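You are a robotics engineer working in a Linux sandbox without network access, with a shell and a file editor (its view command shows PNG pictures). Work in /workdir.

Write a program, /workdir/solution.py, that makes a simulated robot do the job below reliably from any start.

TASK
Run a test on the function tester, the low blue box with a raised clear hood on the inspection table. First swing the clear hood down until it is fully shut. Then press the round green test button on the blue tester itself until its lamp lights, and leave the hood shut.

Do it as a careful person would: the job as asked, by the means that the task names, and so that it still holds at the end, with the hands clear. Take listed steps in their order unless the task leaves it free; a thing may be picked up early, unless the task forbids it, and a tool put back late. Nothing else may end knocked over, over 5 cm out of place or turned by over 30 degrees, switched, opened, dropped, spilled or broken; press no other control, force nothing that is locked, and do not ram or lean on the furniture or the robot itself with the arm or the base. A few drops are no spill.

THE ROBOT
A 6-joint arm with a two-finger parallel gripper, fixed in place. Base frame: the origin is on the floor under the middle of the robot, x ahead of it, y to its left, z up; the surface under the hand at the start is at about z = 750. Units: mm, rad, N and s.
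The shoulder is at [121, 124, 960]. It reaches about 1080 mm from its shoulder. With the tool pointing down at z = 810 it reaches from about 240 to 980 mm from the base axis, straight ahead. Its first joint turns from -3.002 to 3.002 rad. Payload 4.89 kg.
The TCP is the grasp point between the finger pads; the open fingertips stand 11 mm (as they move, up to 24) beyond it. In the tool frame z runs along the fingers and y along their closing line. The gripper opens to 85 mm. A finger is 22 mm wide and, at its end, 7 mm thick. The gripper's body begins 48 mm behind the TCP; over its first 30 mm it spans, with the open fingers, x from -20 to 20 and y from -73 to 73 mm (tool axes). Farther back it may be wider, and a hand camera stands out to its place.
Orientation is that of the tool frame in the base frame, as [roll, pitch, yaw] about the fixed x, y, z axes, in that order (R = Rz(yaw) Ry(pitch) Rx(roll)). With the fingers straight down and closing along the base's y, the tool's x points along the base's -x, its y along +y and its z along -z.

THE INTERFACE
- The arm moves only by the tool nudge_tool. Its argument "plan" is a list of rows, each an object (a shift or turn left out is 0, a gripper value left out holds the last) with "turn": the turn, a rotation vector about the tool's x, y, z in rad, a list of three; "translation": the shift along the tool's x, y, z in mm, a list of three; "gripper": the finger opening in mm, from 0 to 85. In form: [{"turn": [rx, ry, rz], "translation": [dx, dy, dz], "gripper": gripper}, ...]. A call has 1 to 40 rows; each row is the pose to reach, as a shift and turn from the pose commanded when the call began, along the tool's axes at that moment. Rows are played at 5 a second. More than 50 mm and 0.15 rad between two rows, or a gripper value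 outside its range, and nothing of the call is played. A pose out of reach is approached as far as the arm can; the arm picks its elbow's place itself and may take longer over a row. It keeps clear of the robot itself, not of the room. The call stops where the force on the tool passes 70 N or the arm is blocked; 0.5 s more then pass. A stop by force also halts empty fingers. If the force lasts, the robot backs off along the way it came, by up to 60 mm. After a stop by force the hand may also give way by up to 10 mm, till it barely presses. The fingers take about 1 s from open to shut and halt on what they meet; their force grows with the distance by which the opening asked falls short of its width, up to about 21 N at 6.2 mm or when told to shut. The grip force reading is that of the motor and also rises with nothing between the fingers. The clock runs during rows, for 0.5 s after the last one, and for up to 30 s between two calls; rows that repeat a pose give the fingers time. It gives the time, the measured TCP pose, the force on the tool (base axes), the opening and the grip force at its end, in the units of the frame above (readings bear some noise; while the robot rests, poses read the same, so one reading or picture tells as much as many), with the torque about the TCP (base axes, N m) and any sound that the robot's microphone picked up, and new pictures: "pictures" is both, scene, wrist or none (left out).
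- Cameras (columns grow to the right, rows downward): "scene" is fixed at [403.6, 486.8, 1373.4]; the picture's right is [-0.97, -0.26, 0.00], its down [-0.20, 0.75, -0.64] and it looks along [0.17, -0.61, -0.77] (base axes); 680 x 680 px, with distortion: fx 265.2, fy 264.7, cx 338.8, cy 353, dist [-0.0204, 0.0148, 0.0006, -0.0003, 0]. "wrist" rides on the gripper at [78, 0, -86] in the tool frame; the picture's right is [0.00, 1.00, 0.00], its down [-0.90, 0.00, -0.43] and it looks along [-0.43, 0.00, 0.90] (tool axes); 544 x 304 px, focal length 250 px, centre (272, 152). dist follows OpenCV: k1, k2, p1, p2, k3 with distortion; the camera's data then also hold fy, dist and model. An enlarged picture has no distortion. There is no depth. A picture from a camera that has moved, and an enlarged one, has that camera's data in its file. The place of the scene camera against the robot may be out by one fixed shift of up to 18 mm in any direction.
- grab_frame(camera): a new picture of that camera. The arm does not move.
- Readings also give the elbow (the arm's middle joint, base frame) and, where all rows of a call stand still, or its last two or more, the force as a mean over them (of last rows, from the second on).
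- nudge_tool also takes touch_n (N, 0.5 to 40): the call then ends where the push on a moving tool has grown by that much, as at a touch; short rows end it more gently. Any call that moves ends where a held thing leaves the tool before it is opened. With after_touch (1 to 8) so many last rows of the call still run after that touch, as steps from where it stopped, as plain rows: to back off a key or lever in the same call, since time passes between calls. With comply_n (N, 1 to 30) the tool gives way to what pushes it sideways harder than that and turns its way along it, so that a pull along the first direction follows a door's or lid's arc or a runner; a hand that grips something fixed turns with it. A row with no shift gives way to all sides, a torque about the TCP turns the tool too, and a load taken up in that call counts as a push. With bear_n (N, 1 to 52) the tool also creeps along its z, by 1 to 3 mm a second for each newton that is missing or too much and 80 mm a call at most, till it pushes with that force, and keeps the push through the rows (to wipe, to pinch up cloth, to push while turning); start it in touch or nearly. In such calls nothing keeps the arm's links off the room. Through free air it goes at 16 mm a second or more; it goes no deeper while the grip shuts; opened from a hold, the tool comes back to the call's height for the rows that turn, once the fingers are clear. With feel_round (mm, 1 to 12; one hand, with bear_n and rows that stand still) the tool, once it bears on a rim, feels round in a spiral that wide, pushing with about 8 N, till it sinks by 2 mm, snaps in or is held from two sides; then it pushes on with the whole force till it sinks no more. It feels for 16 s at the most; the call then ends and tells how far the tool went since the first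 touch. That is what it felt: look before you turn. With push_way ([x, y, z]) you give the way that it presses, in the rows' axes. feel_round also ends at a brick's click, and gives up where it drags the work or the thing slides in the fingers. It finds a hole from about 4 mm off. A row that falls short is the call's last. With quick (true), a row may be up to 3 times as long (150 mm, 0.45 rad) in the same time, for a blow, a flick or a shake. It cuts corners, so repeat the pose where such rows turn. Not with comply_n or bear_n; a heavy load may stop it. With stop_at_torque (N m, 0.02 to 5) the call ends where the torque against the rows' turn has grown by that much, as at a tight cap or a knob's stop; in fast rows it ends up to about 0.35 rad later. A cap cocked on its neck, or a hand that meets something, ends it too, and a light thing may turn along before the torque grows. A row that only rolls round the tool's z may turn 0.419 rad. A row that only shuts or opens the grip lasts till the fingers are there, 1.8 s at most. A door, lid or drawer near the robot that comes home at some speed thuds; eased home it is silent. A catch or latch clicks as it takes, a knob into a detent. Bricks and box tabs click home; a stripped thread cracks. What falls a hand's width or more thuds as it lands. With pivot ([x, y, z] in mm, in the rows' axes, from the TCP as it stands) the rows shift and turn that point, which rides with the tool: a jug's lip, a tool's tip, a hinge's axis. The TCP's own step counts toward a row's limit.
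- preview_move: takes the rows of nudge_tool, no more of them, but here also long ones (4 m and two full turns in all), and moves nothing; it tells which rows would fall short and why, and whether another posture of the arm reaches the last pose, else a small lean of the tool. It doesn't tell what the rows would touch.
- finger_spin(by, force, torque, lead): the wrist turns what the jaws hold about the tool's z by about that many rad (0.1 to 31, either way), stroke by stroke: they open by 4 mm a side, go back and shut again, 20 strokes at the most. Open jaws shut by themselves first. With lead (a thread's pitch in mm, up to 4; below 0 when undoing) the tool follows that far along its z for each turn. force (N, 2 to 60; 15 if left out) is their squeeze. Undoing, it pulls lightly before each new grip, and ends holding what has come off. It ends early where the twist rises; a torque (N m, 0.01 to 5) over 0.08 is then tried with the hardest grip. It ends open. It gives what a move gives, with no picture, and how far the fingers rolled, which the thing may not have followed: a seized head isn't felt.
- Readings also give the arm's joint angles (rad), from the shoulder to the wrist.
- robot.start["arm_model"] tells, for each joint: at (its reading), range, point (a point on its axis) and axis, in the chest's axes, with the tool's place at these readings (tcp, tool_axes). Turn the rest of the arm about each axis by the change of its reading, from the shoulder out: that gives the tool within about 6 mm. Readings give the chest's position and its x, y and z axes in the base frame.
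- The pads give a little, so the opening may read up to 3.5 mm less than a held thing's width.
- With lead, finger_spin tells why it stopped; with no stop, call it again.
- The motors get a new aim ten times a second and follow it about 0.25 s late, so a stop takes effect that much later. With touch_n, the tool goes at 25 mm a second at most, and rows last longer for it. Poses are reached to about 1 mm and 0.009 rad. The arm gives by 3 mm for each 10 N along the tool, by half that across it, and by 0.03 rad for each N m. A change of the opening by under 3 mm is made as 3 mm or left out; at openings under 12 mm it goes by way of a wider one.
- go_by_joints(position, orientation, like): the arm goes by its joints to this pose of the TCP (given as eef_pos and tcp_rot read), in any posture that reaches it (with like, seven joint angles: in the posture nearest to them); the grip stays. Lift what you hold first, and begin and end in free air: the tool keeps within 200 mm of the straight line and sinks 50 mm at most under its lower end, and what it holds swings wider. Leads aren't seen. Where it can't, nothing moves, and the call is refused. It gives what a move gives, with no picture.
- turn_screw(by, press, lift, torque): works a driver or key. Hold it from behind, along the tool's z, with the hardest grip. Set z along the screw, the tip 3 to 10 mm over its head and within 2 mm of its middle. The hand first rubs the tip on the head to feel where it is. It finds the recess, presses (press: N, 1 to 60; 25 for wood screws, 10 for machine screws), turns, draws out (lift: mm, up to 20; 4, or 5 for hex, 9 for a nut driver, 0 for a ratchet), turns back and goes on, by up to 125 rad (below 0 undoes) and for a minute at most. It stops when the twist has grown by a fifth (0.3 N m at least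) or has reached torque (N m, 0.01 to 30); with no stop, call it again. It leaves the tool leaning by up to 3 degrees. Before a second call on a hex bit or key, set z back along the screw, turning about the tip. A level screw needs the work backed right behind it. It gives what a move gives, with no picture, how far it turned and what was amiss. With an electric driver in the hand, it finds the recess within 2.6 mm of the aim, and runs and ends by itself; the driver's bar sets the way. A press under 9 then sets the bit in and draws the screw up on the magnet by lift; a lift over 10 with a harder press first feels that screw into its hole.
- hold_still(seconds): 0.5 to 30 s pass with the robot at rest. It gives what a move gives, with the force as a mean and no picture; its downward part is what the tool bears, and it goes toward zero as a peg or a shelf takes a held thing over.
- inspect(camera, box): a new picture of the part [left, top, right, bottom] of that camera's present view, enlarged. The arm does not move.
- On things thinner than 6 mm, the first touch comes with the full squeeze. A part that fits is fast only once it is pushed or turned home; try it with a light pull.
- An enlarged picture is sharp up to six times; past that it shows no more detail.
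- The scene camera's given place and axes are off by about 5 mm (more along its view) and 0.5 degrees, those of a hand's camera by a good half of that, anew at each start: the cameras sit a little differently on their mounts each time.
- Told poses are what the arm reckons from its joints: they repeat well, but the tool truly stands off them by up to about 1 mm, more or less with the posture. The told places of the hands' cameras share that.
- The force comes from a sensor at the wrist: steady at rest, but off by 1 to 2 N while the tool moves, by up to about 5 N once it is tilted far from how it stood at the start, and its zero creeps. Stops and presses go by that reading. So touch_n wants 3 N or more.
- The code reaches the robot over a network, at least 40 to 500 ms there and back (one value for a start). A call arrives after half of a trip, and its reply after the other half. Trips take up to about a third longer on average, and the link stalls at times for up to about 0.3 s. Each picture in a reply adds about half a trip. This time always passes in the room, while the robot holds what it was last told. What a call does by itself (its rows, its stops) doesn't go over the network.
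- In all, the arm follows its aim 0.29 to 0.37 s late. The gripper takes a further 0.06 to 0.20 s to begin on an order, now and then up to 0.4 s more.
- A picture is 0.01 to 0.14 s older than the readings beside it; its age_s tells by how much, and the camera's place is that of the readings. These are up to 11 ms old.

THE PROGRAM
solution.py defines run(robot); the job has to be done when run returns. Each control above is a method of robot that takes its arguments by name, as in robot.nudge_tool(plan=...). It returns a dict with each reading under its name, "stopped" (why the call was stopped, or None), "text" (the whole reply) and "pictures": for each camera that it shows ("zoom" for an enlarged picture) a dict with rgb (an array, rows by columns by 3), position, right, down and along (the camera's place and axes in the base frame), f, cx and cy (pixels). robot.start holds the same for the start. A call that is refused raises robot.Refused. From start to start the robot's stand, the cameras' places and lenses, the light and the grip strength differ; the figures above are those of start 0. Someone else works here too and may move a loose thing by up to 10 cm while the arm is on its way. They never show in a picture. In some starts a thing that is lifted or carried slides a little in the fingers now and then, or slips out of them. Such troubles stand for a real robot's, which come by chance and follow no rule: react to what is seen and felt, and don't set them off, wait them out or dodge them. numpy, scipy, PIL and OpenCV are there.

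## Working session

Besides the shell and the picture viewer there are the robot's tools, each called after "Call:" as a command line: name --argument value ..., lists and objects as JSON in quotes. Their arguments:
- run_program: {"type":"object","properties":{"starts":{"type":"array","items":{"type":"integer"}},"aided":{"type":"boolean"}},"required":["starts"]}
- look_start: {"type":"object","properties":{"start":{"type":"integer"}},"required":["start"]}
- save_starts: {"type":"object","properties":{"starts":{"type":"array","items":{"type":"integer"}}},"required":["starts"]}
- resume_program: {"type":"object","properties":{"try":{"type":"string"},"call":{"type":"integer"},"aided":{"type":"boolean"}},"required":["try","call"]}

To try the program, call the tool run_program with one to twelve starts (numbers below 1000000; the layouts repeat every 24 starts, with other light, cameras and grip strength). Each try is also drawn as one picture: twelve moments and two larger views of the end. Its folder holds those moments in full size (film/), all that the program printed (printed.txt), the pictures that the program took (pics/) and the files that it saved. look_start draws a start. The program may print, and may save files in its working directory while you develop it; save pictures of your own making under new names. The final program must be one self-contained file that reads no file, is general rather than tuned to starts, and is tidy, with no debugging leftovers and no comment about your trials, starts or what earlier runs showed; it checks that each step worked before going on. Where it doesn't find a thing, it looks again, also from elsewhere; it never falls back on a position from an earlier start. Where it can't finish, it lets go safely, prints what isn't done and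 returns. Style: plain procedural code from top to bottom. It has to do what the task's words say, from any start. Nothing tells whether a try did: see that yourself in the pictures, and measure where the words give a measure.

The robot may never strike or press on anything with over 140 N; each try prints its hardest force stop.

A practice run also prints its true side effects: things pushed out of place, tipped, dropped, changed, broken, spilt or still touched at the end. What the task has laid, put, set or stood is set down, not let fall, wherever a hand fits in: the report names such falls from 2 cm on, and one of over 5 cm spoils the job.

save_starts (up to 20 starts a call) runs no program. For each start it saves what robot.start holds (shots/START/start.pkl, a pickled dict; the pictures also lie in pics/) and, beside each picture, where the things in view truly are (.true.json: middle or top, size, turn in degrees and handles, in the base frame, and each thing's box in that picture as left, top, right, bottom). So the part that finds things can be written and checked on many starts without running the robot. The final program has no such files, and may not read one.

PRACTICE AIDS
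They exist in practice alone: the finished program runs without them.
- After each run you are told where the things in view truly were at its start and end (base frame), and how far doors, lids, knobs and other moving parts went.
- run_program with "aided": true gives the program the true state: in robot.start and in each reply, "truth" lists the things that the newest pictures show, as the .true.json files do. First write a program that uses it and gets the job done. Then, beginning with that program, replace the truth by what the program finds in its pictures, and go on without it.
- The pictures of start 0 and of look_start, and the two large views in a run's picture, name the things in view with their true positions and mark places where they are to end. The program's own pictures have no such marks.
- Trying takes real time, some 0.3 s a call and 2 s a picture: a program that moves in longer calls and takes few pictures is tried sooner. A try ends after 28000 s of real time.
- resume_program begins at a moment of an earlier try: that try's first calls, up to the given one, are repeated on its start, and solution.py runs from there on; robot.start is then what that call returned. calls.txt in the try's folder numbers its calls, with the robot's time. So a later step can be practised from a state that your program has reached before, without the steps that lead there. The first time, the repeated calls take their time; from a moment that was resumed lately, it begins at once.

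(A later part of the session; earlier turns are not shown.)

View /workdir/my/run012_ends.png

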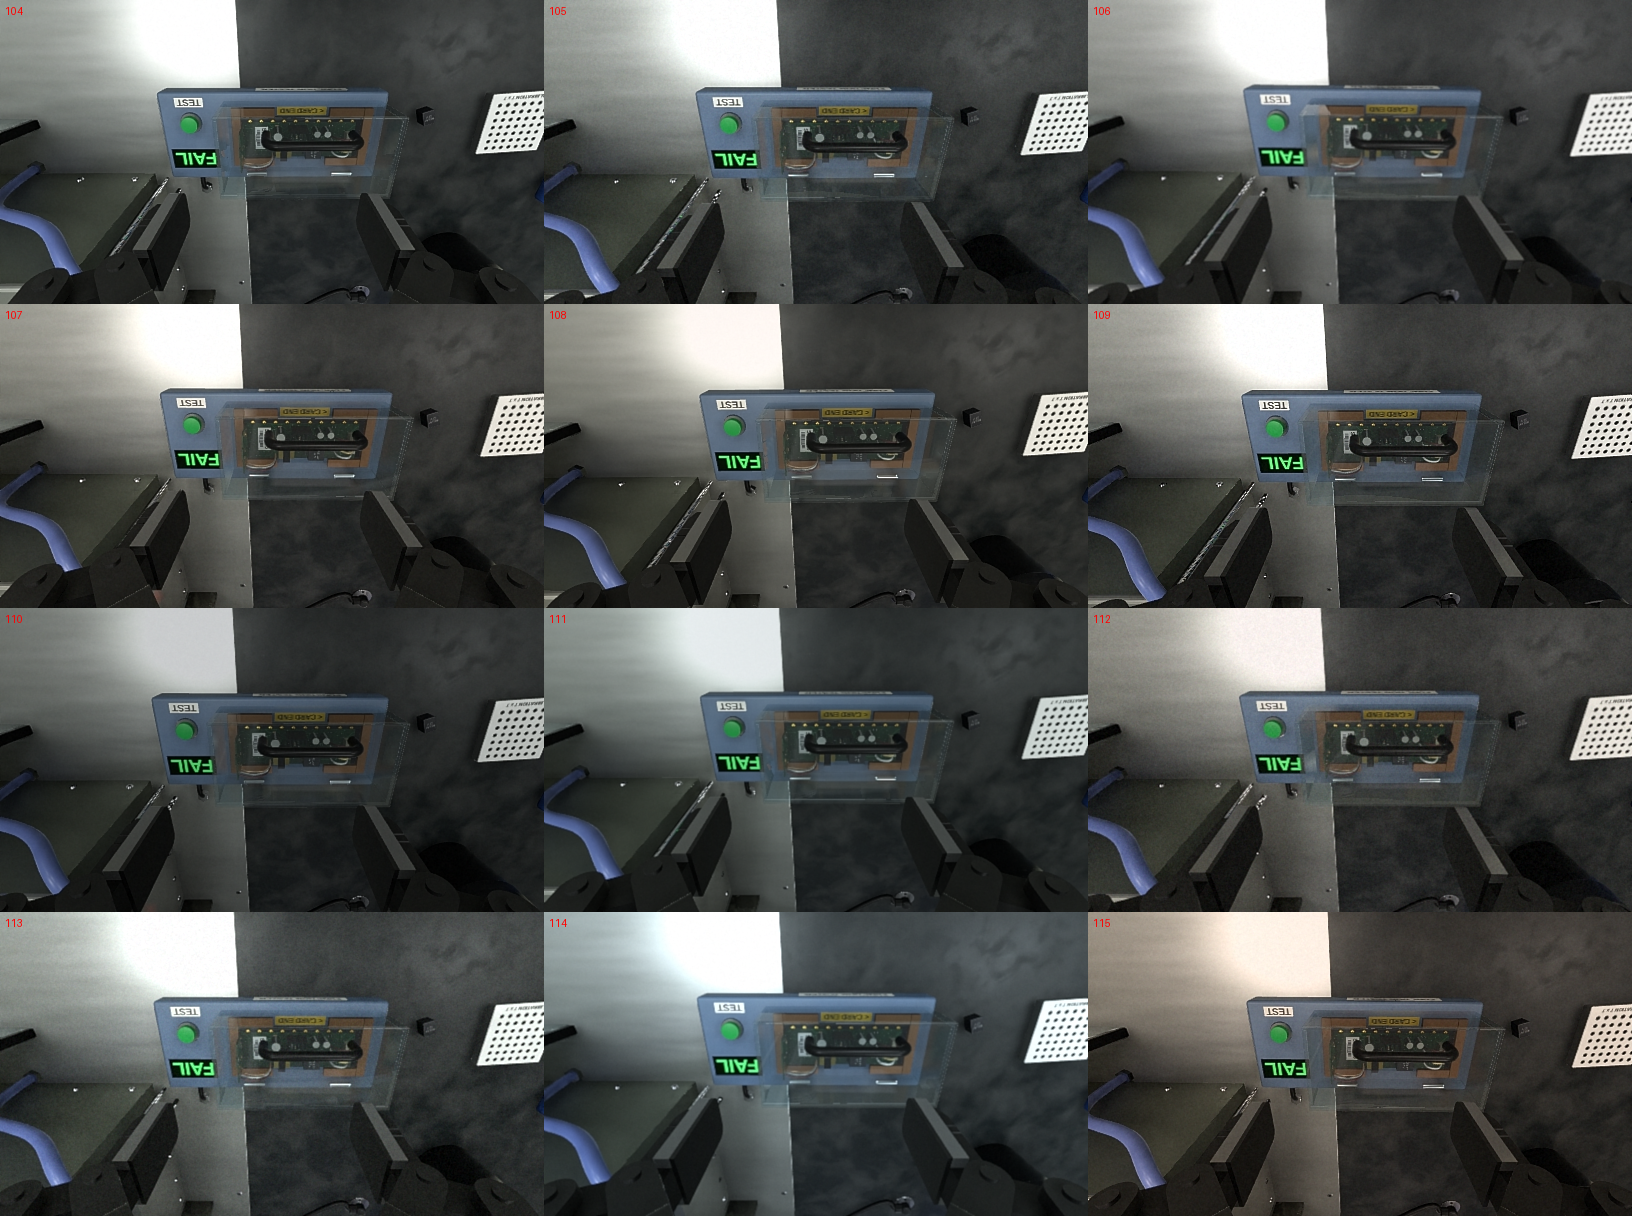

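Call:
run_program --starts '[2420,7221,31222,48023,96000,240001,480002,720003,555555,987654,31415,271828]'

```text
start 2420: the program ran to its end; ended at 75 s after 20 calls; force stops 0; side effects: none; picture: runs/013_start2420/film.png
truly, at the start (base frame, mm): tester hood middle [700.0, 467.0, 844.0], turned to 92.0 degrees (shut 0.0, open 92.0); test button middle [718.0, 279.0, 794.0], slid to -0.0 (shut 0.0, open 3.0); plug-in relay middle [488.0, 509.0, 759.0], turned -25.0 degrees; calibration plate middle [403.0, 608.0, 757.0], turned -41.0 degrees; plug-in relay middle [629.0, 416.0, 803.0], turned 45.0 degrees; power board middle [342.0, 740.0, 781.0], turned -44.0 degrees; power board middle [634.0, 396.0, 813.0], turned 45.0 degrees
truly, at the end (base frame, mm): tester hood middle [628.0, 395.0, 837.0], turned to -0.0 degrees (shut 0.0, open 92.0); test button middle [718.0, 279.0, 794.0], slid to -0.0 (shut 0.0, open 3.0); power board middle [634.0, 396.0, 813.0], turned 45.0 degrees; plug-in relay middle [629.0, 416.0, 803.0], turned 45.0 degrees; plug-in relay middle [488.0, 509.0, 759.0], turned -25.0 degrees; calibration plate middle [403.0, 608.0, 757.0], turned -41.0 degrees; sensor board strip middle [1058.0, 327.0, 951.0], turned -45.0 degrees
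truly, parts that move: tester hood turns from 0 (shut) to 92 (open) degrees: 92 at the start, -0 to 92 on the way, -0 at the end; test button slides from 0 (shut) to 3 (open) mm: -0 at the start, -0 to 3 on the way, -0 at the end; tool drawer slides from 0 (shut) to 380 (open) mm: 0 at the start, 0 to 0 on the way, 0 at the end; sliding clamp rail slides from 0 (shut) to 14 (open) mm: -0 at the start, -0 to -0 on the way, -0 at the end; belt speed dial turns from -90 (shut) to 90 (open) degrees: 0 at the start, 0 to 0 on the way, 0 at the end
Done: the hood is shut and the test has run.

start 7221: the program ran to its end; ended at 73 s after 20 calls; force stops 0; side effects: none; picture: runs/013_start7221/film.png
truly, at the start (base frame, mm): tester hood middle [700.0, 467.0, 844.0], turned to 92.0 degrees (shut 0.0, open 92.0); test button middle [718.0, 280.0, 794.0], slid to -0.0 (shut 0.0, open 3.0); back belt switch middle [982.0, -64.0, 1140.0], turned to 0.0 degrees (shut -50.0, open 50.0); belt speed dial middle [982.0, -64.0, 1000.0], turned to 0.0 degrees (shut -90.0, open 90.0)
truly, at the end (base frame, mm): tester hood middle [628.0, 395.0, 837.0], turned to -0.0 degrees (shut 0.0, open 92.0); test button middle [718.0, 280.0, 794.0], slid to -0.0 (shut 0.0, open 3.0); power board middle [634.0, 397.0, 813.0], turned 45.0 degrees; plug-in relay middle [628.0, 416.0, 803.0], turned 45.0 degrees; plug-in relay middle [488.0, 509.0, 759.0], turned -25.0 degrees; calibration plate middle [403.0, 608.0, 757.0], turned -41.0 degrees; sensor board strip middle [1058.0, 327.0, 951.0], turned -45.0 degrees
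truly, parts that move: tester hood turns from 0 (shut) to 92 (open) degrees: 92 at the start, -0 to 92 on the way, -0 at the end; test button slides from 0 (shut) to 3 (open) mm: -0 at the start, -0 to 3 on the way, -0 at the end; back belt switch turns from -50 (shut) to 50 (open) degrees: 0 at the start, 0 to 0 on the way, 0 at the end; belt speed dial turns from -90 (shut) to 90 (open) degrees: 0 at the start, 0 to 0 on the way, 0 at the end; tool drawer slides from 0 (shut) to 380 (open) mm: 0 at the start, 0 to 0 on the way, 0 at the end
Done: the hood is shut and the test has run.

start 31222: the program ran to its end; ended at 74 s after 20 calls; force stops 0; side effects: none; picture: runs/013_start31222/film.png
truly, at the start (base frame, mm): tester hood middle [700.0, 467.0, 844.0], turned to 92.0 degrees (shut 0.0, open 92.0); test button middle [718.0, 280.0, 794.0], slid to -0.0 (shut 0.0, open 3.0); back belt switch middle [982.0, -64.0, 1140.0], turned to 0.0 degrees (shut -50.0, open 50.0)
truly, at the end (base frame, mm): tester hood middle [628.0, 395.0, 837.0], turned to -0.0 degrees (shut 0.0, open 92.0); test button middle [718.0, 280.0, 794.0], slid to -0.0 (shut 0.0, open 3.0); power board middle [634.0, 397.0, 813.0], turned 45.0 degrees; plug-in relay middle [628.0, 416.0, 803.0], turned 45.0 degrees; plug-in relay middle [488.0, 509.0, 759.0], turned -25.0 degrees; calibration plate middle [403.0, 608.0, 757.0], turned -41.0 degrees; sensor board strip middle [1058.0, 327.0, 951.0], turned -45.0 degrees
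truly, parts that move: tester hood turns from 0 (shut) to 92 (open) degrees: 92 at the start, 0 to 92 on the way, -0 at the end; test button slides from 0 (shut) to 3 (open) mm: -0 at the start, -0 to 3 on the way, -0 at the end; back belt switch turns from -50 (shut) to 50 (open) degrees: 0 at the start, 0 to 0 on the way, 0 at the end; tool drawer slides from 0 (shut) to 380 (open) mm: 0 at the start, 0 to 0 on the way, 0 at the end; sliding clamp rail slides from 0 (shut) to 14 (open) mm: -0 at the start, -0 to -0 on the way, -0 at the end; belt speed dial turns from -90 (shut) to 90 (open) degrees: 0 at the start, 0 to 0 on the way, 0 at the end
Done: the hood is shut and the test has run.

start 48023: the program ran to its end; ended at 72 s after 20 calls; force stops 0; side effects: none; picture: runs/013_start48023/film.png
truly, at the start (base frame, mm): tester hood middle [700.0, 467.0, 844.0], turned to 92.0 degrees (shut 0.0, open 92.0); test button middle [718.0, 279.0, 794.0], slid to -0.0 (shut 0.0, open 3.0); plug-in relay middle [488.0, 509.0, 759.0], turned -25.0 degrees; plug-in relay middle [629.0, 416.0, 803.0], turned 45.0 degrees; calibration plate middle [403.0, 608.0, 757.0], turned -41.0 degrees; power board middle [634.0, 396.0, 813.0], turned 45.0 degrees
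truly, at the end (base frame, mm): tester hood middle [628.0, 395.0, 837.0], turned to -0.0 degrees (shut 0.0, open 92.0); test button middle [718.0, 279.0, 794.0], slid to -0.0 (shut 0.0, open 3.0); power board middle [634.0, 396.0, 813.0], turned 45.0 degrees; plug-in relay middle [629.0, 416.0, 803.0], turned 45.0 degrees; plug-in relay middle [488.0, 509.0, 759.0], turned -25.0 degrees; calibration plate middle [403.0, 608.0, 757.0], turned -41.0 degrees; sensor board strip middle [1058.0, 327.0, 951.0], turned -45.0 degrees
truly, parts that move: tester hood turns from 0 (shut) to 92 (open) degrees: 92 at the start, -0 to 92 on the way, -0 at the end; test button slides from 0 (shut) to 3 (open) mm: -0 at the start, -0 to 3 on the way, -0 at the end; tool drawer slides from 0 (shut) to 380 (open) mm: 0 at the start, 0 to 0 on the way, 0 at the end; sliding clamp rail slides from 0 (shut) to 14 (open) mm: -0 at the start, -0 to -0 on the way, -0 at the end; belt speed dial turns from -90 (shut) to 90 (open) degrees: 0 at the start, 0 to 0 on the way, 0 at the end
Done: the hood is shut and the test has run.

start 96000: the program ran to its end; ended at 77 s after 20 calls; force stops 0; side effects: none; picture: runs/013_start96000/film.png
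truly, at the start (base frame, mm): tester hood middle [665.0, 432.0, 844.0], turned to 92.0 degrees (shut 0.0, open 92.0); test button middle [682.0, 244.0, 794.0], slid to -0.0 (shut 0.0, open 3.0); back belt switch middle [946.0, -100.0, 1140.0], turned to 0.0 degrees (shut -50.0, open 50.0); main switch middle [954.0, -106.0, 1265.0], turned to 90.0 degrees (shut 0.0, open 90.0)
truly, at the end (base frame, mm): tester hood middle [593.0, 360.0, 837.0], turned to -0.0 degrees (shut 0.0, open 92.0); test button middle [682.0, 244.0, 794.0], slid to -0.0 (shut 0.0, open 3.0); power board middle [599.0, 361.0, 813.0], turned 45.0 degrees; plug-in relay middle [593.0, 381.0, 803.0], turned 45.0 degrees; plug-in relay middle [452.0, 474.0, 759.0], turned -25.0 degrees; calibration plate middle [367.0, 573.0, 757.0], turned -41.0 degrees; sensor board strip middle [1022.0, 292.0, 951.0], turned -45.0 degrees
truly, parts that move: tester hood turns from 0 (shut) to 92 (open) degrees: 92 at the start, -0 to 92 on the way, -0 at the end; test button slides from 0 (shut) to 3 (open) mm: -0 at the start, -0 to 3 on the way, -0 at the end; back belt switch turns from -50 (shut) to 50 (open) degrees: 0 at the start, 0 to 0 on the way, 0 at the end; main switch turns from 0 (shut) to 90 (open) degrees: 90 at the start, 90 to 90 on the way, 90 at the end; sliding clamp rail slides from 0 (shut) to 14 (open) mm: -0 at the start, -0 to -0 on the way, -0 at the end; belt speed dial turns from -90 (shut) to 90 (open) degrees: 0 at the start, 0 to 0 on the way, 0 at the end
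Done: the hood is shut and the test has run.

start 240001: the program ran to its end; ended at 69 s after 20 calls; force stops 0; side effects: none; picture: runs/013_start240001/film.png
truly, at the start (base frame, mm): tester hood middle [665.0, 503.0, 844.0], turned to 92.0 degrees (shut 0.0, open 92.0); test button middle [682.0, 315.0, 794.0], slid to -0.0 (shut 0.0, open 3.0); back belt switch middle [946.0, -29.0, 1140.0], turned to 0.0 degrees (shut -50.0, open 50.0); belt speed dial middle [946.0, -29.0, 1000.0], turned to 0.0 degrees (shut -90.0, open 90.0); main switch middle [954.0, -36.0, 1265.0], turned to 90.0 degrees (shut 0.0, open 90.0)
truly, at the end (base frame, mm): tester hood middle [593.0, 430.0, 837.0], turned to -0.0 degrees (shut 0.0, open 92.0); test button middle [682.0, 315.0, 794.0], slid to -0.0 (shut 0.0, open 3.0); power board middle [599.0, 432.0, 813.0], turned 45.0 degrees; plug-in relay middle [593.0, 452.0, 803.0], turned 45.0 degrees; plug-in relay middle [452.0, 545.0, 759.0], turned -25.0 degrees; calibration plate middle [367.0, 644.0, 757.0], turned -41.0 degrees; sensor board strip middle [1022.0, 362.0, 951.0], turned -45.0 degrees
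truly, parts that move: tester hood turns from 0 (shut) to 92 (open) degrees: 92 at the start, -0 to 92 on the way, -0 at the end; test button slides from 0 (shut) to 3 (open) mm: -0 at the start, -0 to 3 on the way, -0 at the end; back belt switch turns from -50 (shut) to 50 (open) degrees: 0 at the start, 0 to 0 on the way, 0 at the end; belt speed dial turns from -90 (shut) to 90 (open) degrees: 0 at the start, 0 to 0 on the way, 0 at the end; main switch turns from 0 (shut) to 90 (open) degrees: 90 at the start, 90 to 90 on the way, 90 at the end; tool drawer slides from 0 (shut) to 380 (open) mm: 0 at the start, 0 to 0 on the way, 0 at the end
Done: the hood is shut and the test has run.

start 480002: the program ran to its end; ended at 73 s after 20 calls; force stops 0; side effects: none; picture: runs/013_start480002/film.png
truly, at the start (base frame, mm): tester hood middle [700.0, 467.0, 844.0], turned to 92.0 degrees (shut 0.0, open 92.0); test button middle [718.0, 280.0, 794.0], slid to -0.0 (shut 0.0, open 3.0); back belt switch middle [982.0, -64.0, 1140.0], turned to 0.0 degrees (shut -50.0, open 50.0); belt speed dial middle [982.0, -64.0, 1000.0], turned to 0.0 degrees (shut -90.0, open 90.0)
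truly, at the end (base frame, mm): tester hood middle [628.0, 395.0, 837.0], turned to -0.0 degrees (shut 0.0, open 92.0); test button middle [718.0, 280.0, 794.0], slid to -0.0 (shut 0.0, open 3.0); power board middle [634.0, 397.0, 813.0], turned 45.0 degrees; plug-in relay middle [628.0, 416.0, 803.0], turned 45.0 degrees; plug-in relay middle [488.0, 509.0, 759.0], turned -25.0 degrees; calibration plate middle [403.0, 608.0, 757.0], turned -41.0 degrees; sensor board strip middle [1058.0, 327.0, 951.0], turned -45.0 degrees
truly, parts that move: tester hood turns from 0 (shut) to 92 (open) degrees: 92 at the start, -0 to 92 on the way, -0 at the end; test button slides from 0 (shut) to 3 (open) mm: -0 at the start, -0 to 3 on the way, -0 at the end; back belt switch turns from -50 (shut) to 50 (open) degrees: 0 at the start, 0 to 0 on the way, 0 at the end; belt speed dial turns from -90 (shut) to 90 (open) degrees: 0 at the start, 0 to 0 on the way, 0 at the end; tool drawer slides from 0 (shut) to 380 (open) mm: 0 at the start, 0 to 0 on the way, 0 at the end; sliding clamp rail slides from 0 (shut) to 14 (open) mm: -0 at the start, -0 to -0 on the way, -0 at the end
Done: the hood is shut and the test has run.

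start 720003: the program ran to its end; ended at 69 s after 20 calls; force stops 0; side effects: none; picture: runs/013_start720003/film.png
truly, at the start (base frame, mm): tester hood middle [665.0, 432.0, 844.0], turned to 92.0 degrees (shut 0.0, open 92.0); test button middle [682.0, 244.0, 794.0], slid to -0.0 (shut 0.0, open 3.0); back belt switch middle [946.0, -100.0, 1140.0], turned to 0.0 degrees (shut -50.0, open 50.0); belt speed dial middle [946.0, -100.0, 1000.0], turned to 0.0 degrees (shut -90.0, open 90.0); power board middle [599.0, 361.0, 813.0], turned 45.0 degrees
truly, at the end (base frame, mm): tester hood middle [593.0, 360.0, 837.0], turned to -0.0 degrees (shut 0.0, open 92.0); test button middle [682.0, 244.0, 794.0], slid to -0.0 (shut 0.0, open 3.0); power board middle [599.0, 361.0, 813.0], turned 45.0 degrees; plug-in relay middle [593.0, 381.0, 803.0], turned 45.0 degrees; plug-in relay middle [452.0, 474.0, 759.0], turned -25.0 degrees; calibration plate middle [367.0, 573.0, 757.0], turned -41.0 degrees; sensor board strip middle [1022.0, 292.0, 951.0], turned -45.0 degrees
truly, parts that move: tester hood turns from 0 (shut) to 92 (open) degrees: 92 at the start, -0 to 92 on the way, -0 at the end; test button slides from 0 (shut) to 3 (open) mm: -0 at the start, -0 to 3 on the way, -0 at the end; back belt switch turns from -50 (shut) to 50 (open) degrees: 0 at the start, 0 to 0 on the way, 0 at the end; belt speed dial turns from -90 (shut) to 90 (open) degrees: 0 at the start, 0 to 0 on the way, 0 at the end; tool drawer slides from 0 (shut) to 380 (open) mm: 0 at the start, 0 to 0 on the way, 0 at the end; sliding clamp rail slides from 0 (shut) to 14 (open) mm: -0 at the start, -0 to -0 on the way, -0 at the end
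Done: the hood is shut and the test has run.

start 555555: the program ran to its end; ended at 67 s after 20 calls; force stops 0; side effects: none; picture: runs/013_start555555/film.png
truly, at the start (base frame, mm): tester hood middle [665.0, 432.0, 844.0], turned to 92.0 degrees (shut 0.0, open 92.0); test button middle [682.0, 244.0, 794.0], slid to -0.0 (shut 0.0, open 3.0); calibration plate middle [368.0, 573.0, 757.0], turned -41.0 degrees; plug-in relay middle [453.0, 474.0, 759.0], turned -25.0 degrees; power board middle [306.0, 705.0, 781.0], turned -44.0 degrees; plug-in relay middle [593.0, 381.0, 803.0], turned 45.0 degrees
truly, at the end (base frame, mm): tester hood middle [593.0, 359.0, 837.0], turned to -0.0 degrees (shut 0.0, open 92.0); test button middle [682.0, 244.0, 794.0], slid to -0.0 (shut 0.0, open 3.0); power board middle [599.0, 361.0, 813.0], turned 45.0 degrees; plug-in relay middle [593.0, 381.0, 803.0], turned 45.0 degrees; plug-in relay middle [453.0, 474.0, 759.0], turned -25.0 degrees; calibration plate middle [368.0, 573.0, 757.0], turned -41.0 degrees; sensor board strip middle [1022.0, 291.0, 951.0], turned -45.0 degrees
truly, parts that move: tester hood turns from 0 (shut) to 92 (open) degrees: 92 at the start, -0 to 92 on the way, -0 at the end; test button slides from 0 (shut) to 3 (open) mm: -0 at the start, -0 to 3 on the way, -0 at the end; tool drawer slides from 0 (shut) to 380 (open) mm: 0 at the start, 0 to 0 on the way, 0 at the end; sliding clamp rail slides from 0 (shut) to 14 (open) mm: -0 at the start, -0 to -0 on the way, -0 at the end
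Done: the hood is shut and the test has run.

start 987654: the program ran to its end; ended at 72 s after 20 calls; force stops 0; side effects: none; picture: runs/013_start987654/film.png
truly, at the start (base frame, mm): tester hood middle [665.0, 432.0, 844.0], turned to 92.0 degrees (shut 0.0, open 92.0); test button middle [682.0, 244.0, 794.0], slid to -0.0 (shut 0.0, open 3.0); back belt switch middle [946.0, -100.0, 1140.0], turned to 0.0 degrees (shut -50.0, open 50.0); belt speed dial middle [946.0, -100.0, 1000.0], turned to 0.0 degrees (shut -90.0, open 90.0); main switch middle [954.0, -106.0, 1265.0], turned to 90.0 degrees (shut 0.0, open 90.0)
truly, at the end (base frame, mm): tester hood middle [593.0, 360.0, 837.0], turned to -0.0 degrees (shut 0.0, open 92.0); test button middle [682.0, 244.0, 794.0], slid to -0.0 (shut 0.0, open 3.0); power board middle [599.0, 361.0, 813.0], turned 45.0 degrees; plug-in relay middle [593.0, 381.0, 803.0], turned 45.0 degrees; plug-in relay middle [452.0, 474.0, 759.0], turned -25.0 degrees; calibration plate middle [367.0, 573.0, 757.0], turned -41.0 degrees; sensor board strip middle [1022.0, 292.0, 951.0], turned -45.0 degrees
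truly, parts that move: tester hood turns from 0 (shut) to 92 (open) degrees: 92 at the start, -0 to 92 on the way, -0 at the end; test button slides from 0 (shut) to 3 (open) mm: -0 at the start, -0 to 3 on the way, -0 at the end; back belt switch turns from -50 (shut) to 50 (open) degrees: 0 at the start, 0 to 0 on the way, 0 at the end; belt speed dial turns from -90 (shut) to 90 (open) degrees: 0 at the start, 0 to 0 on the way, 0 at the end; main switch turns from 0 (shut) to 90 (open) degrees: 90 at the start, 90 to 90 on the way, 90 at the end; sliding clamp rail slides from 0 (shut) to 14 (open) mm: -0 at the start, -0 to -0 on the way, -0 at the end
Done: the hood is shut and the test has run.

start 31415: the program ran to its end; ended at 71 s after 20 calls; force stops 0; side effects: none; picture: runs/013_start31415/film.png
truly, at the start (base frame, mm): tester hood middle [700.0, 467.0, 844.0], turned to 92.0 degrees (shut 0.0, open 92.0); test button middle [718.0, 280.0, 794.0], slid to -0.0 (shut 0.0, open 3.0); back belt switch middle [982.0, -64.0, 1140.0], turned to 0.0 degrees (shut -50.0, open 50.0); main switch middle [989.0, -71.0, 1265.0], turned to 90.0 degrees (shut 0.0, open 90.0)
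truly, at the end (base frame, mm): tester hood middle [628.0, 395.0, 837.0], turned to -0.0 degrees (shut 0.0, open 92.0); test button middle [718.0, 280.0, 794.0], slid to -0.0 (shut 0.0, open 3.0); power board middle [634.0, 397.0, 813.0], turned 45.0 degrees; plug-in relay middle [628.0, 416.0, 803.0], turned 45.0 degrees; plug-in relay middle [488.0, 509.0, 759.0], turned -25.0 degrees; sensor board strip middle [1058.0, 327.0, 951.0], turned -45.0 degrees; calibration plate middle [403.0, 608.0, 757.0], turned -41.0 degrees
truly, parts that move: tester hood turns from 0 (shut) to 92 (open) degrees: 92 at the start, -0 to 92 on the way, -0 at the end; test button slides from 0 (shut) to 3 (open) mm: -0 at the start, -0 to 3 on the way, -0 at the end; back belt switch turns from -50 (shut) to 50 (open) degrees: 0 at the start, 0 to 0 on the way, 0 at the end; main switch turns from 0 (shut) to 90 (open) degrees: 90 at the start, 90 to 90 on the way, 90 at the end; tool drawer slides from 0 (shut) to 380 (open) mm: 0 at the start, 0 to 0 on the way, 0 at the end; sliding clamp rail slides from 0 (shut) to 14 (open) mm: -0 at the start, -0 to -0 on the way, -0 at the end; belt speed dial turns from -90 (shut) to 90 (open) degrees: 0 at the start, 0 to 0 on the way, 0 at the end
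Done: the hood is shut and the test has run.

start 271828: the program ran to its end; ended at 76 s after 20 calls; force stops 0; side effects: none; picture: runs/013_start271828/film.png
truly, at the start (base frame, mm): tester hood middle [665.0, 502.0, 844.0], turned to 92.0 degrees (shut 0.0, open 92.0); test button middle [682.0, 315.0, 794.0], slid to -0.0 (shut 0.0, open 3.0)
truly, at the end (base frame, mm): tester hood middle [593.0, 430.0, 837.0], turned to -0.0 degrees (shut 0.0, open 92.0); test button middle [682.0, 315.0, 794.0], slid to -0.0 (shut 0.0, open 3.0); power board middle [599.0, 432.0, 813.0], turned 45.0 degrees; plug-in relay middle [593.0, 451.0, 803.0], turned 45.0 degrees; plug-in relay middle [453.0, 544.0, 759.0], turned -25.0 degrees; calibration plate middle [368.0, 643.0, 757.0], turned -41.0 degrees
truly, parts that move: tester hood turns from 0 (shut) to 92 (open) degrees: 92 at the start, -0 to 92 on the way, -0 at the end; test button slides from 0 (shut) to 3 (open) mm: -0 at the start, -0 to 3 on the way, -0 at the end
Done: the hood is shut and the test has run.
```

```bash
cd /workdir; python -c "
from PIL import Image, ImageDraw
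import glob
W,H=544,304
im=Image.new('RGB',(W*3,H*4))
for i,d in enumerate(sorted(glob.glob('runs/013_*'))):
    f=sorted(glob.glob(d+'/pics/*_wrist.png'))[-1]
    p=Image.open(f).convert('RGB').resize((W,H)); ImageDraw.Draw(p).text((5,5),d,fill=(255,0,0))
    im.paste(p,((i%3)*W,(i//3)*H))
im.save('my/run013_ends.png')
"; cmp solution.py runs/013_start2420/solution.py && echo "same as last run"; grep -n -i -E "temporary|truth|open\(|\.save|debug" solution.py
```

```text
same as last run
```

View /workdir/my/run013_ends.png

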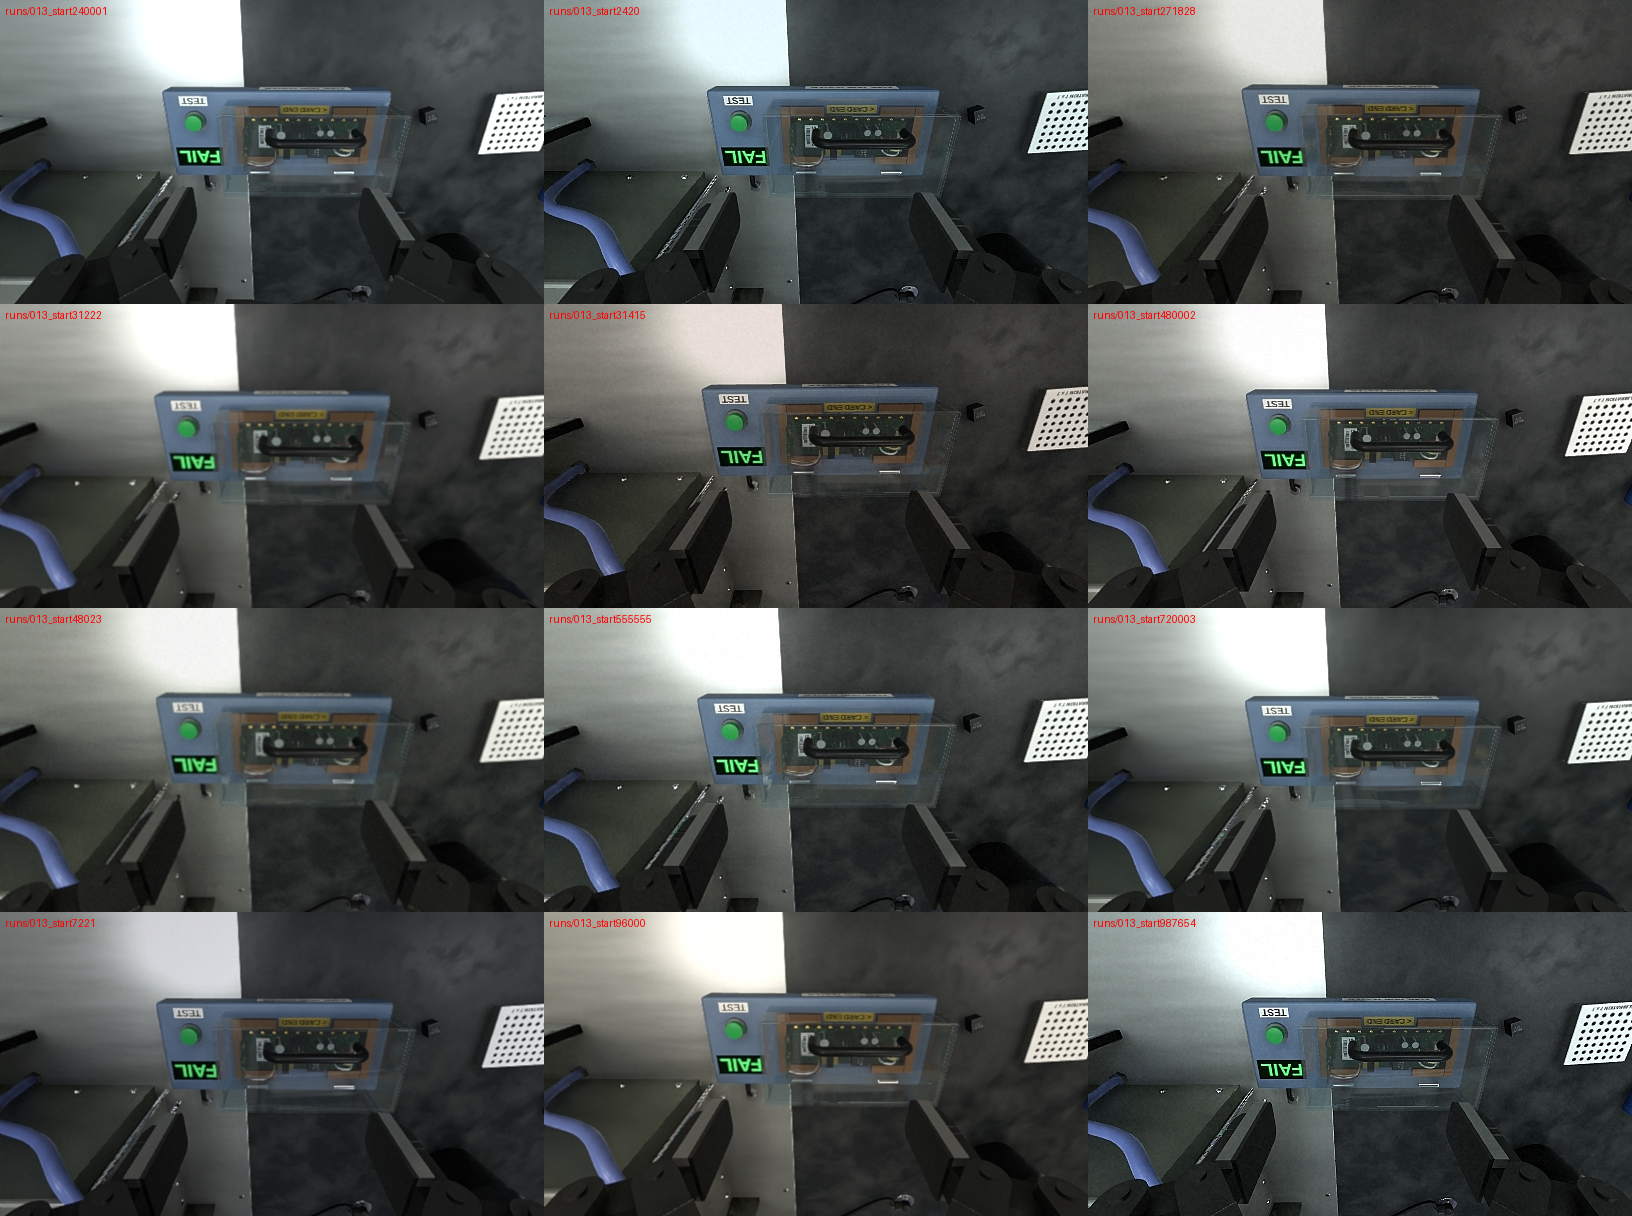

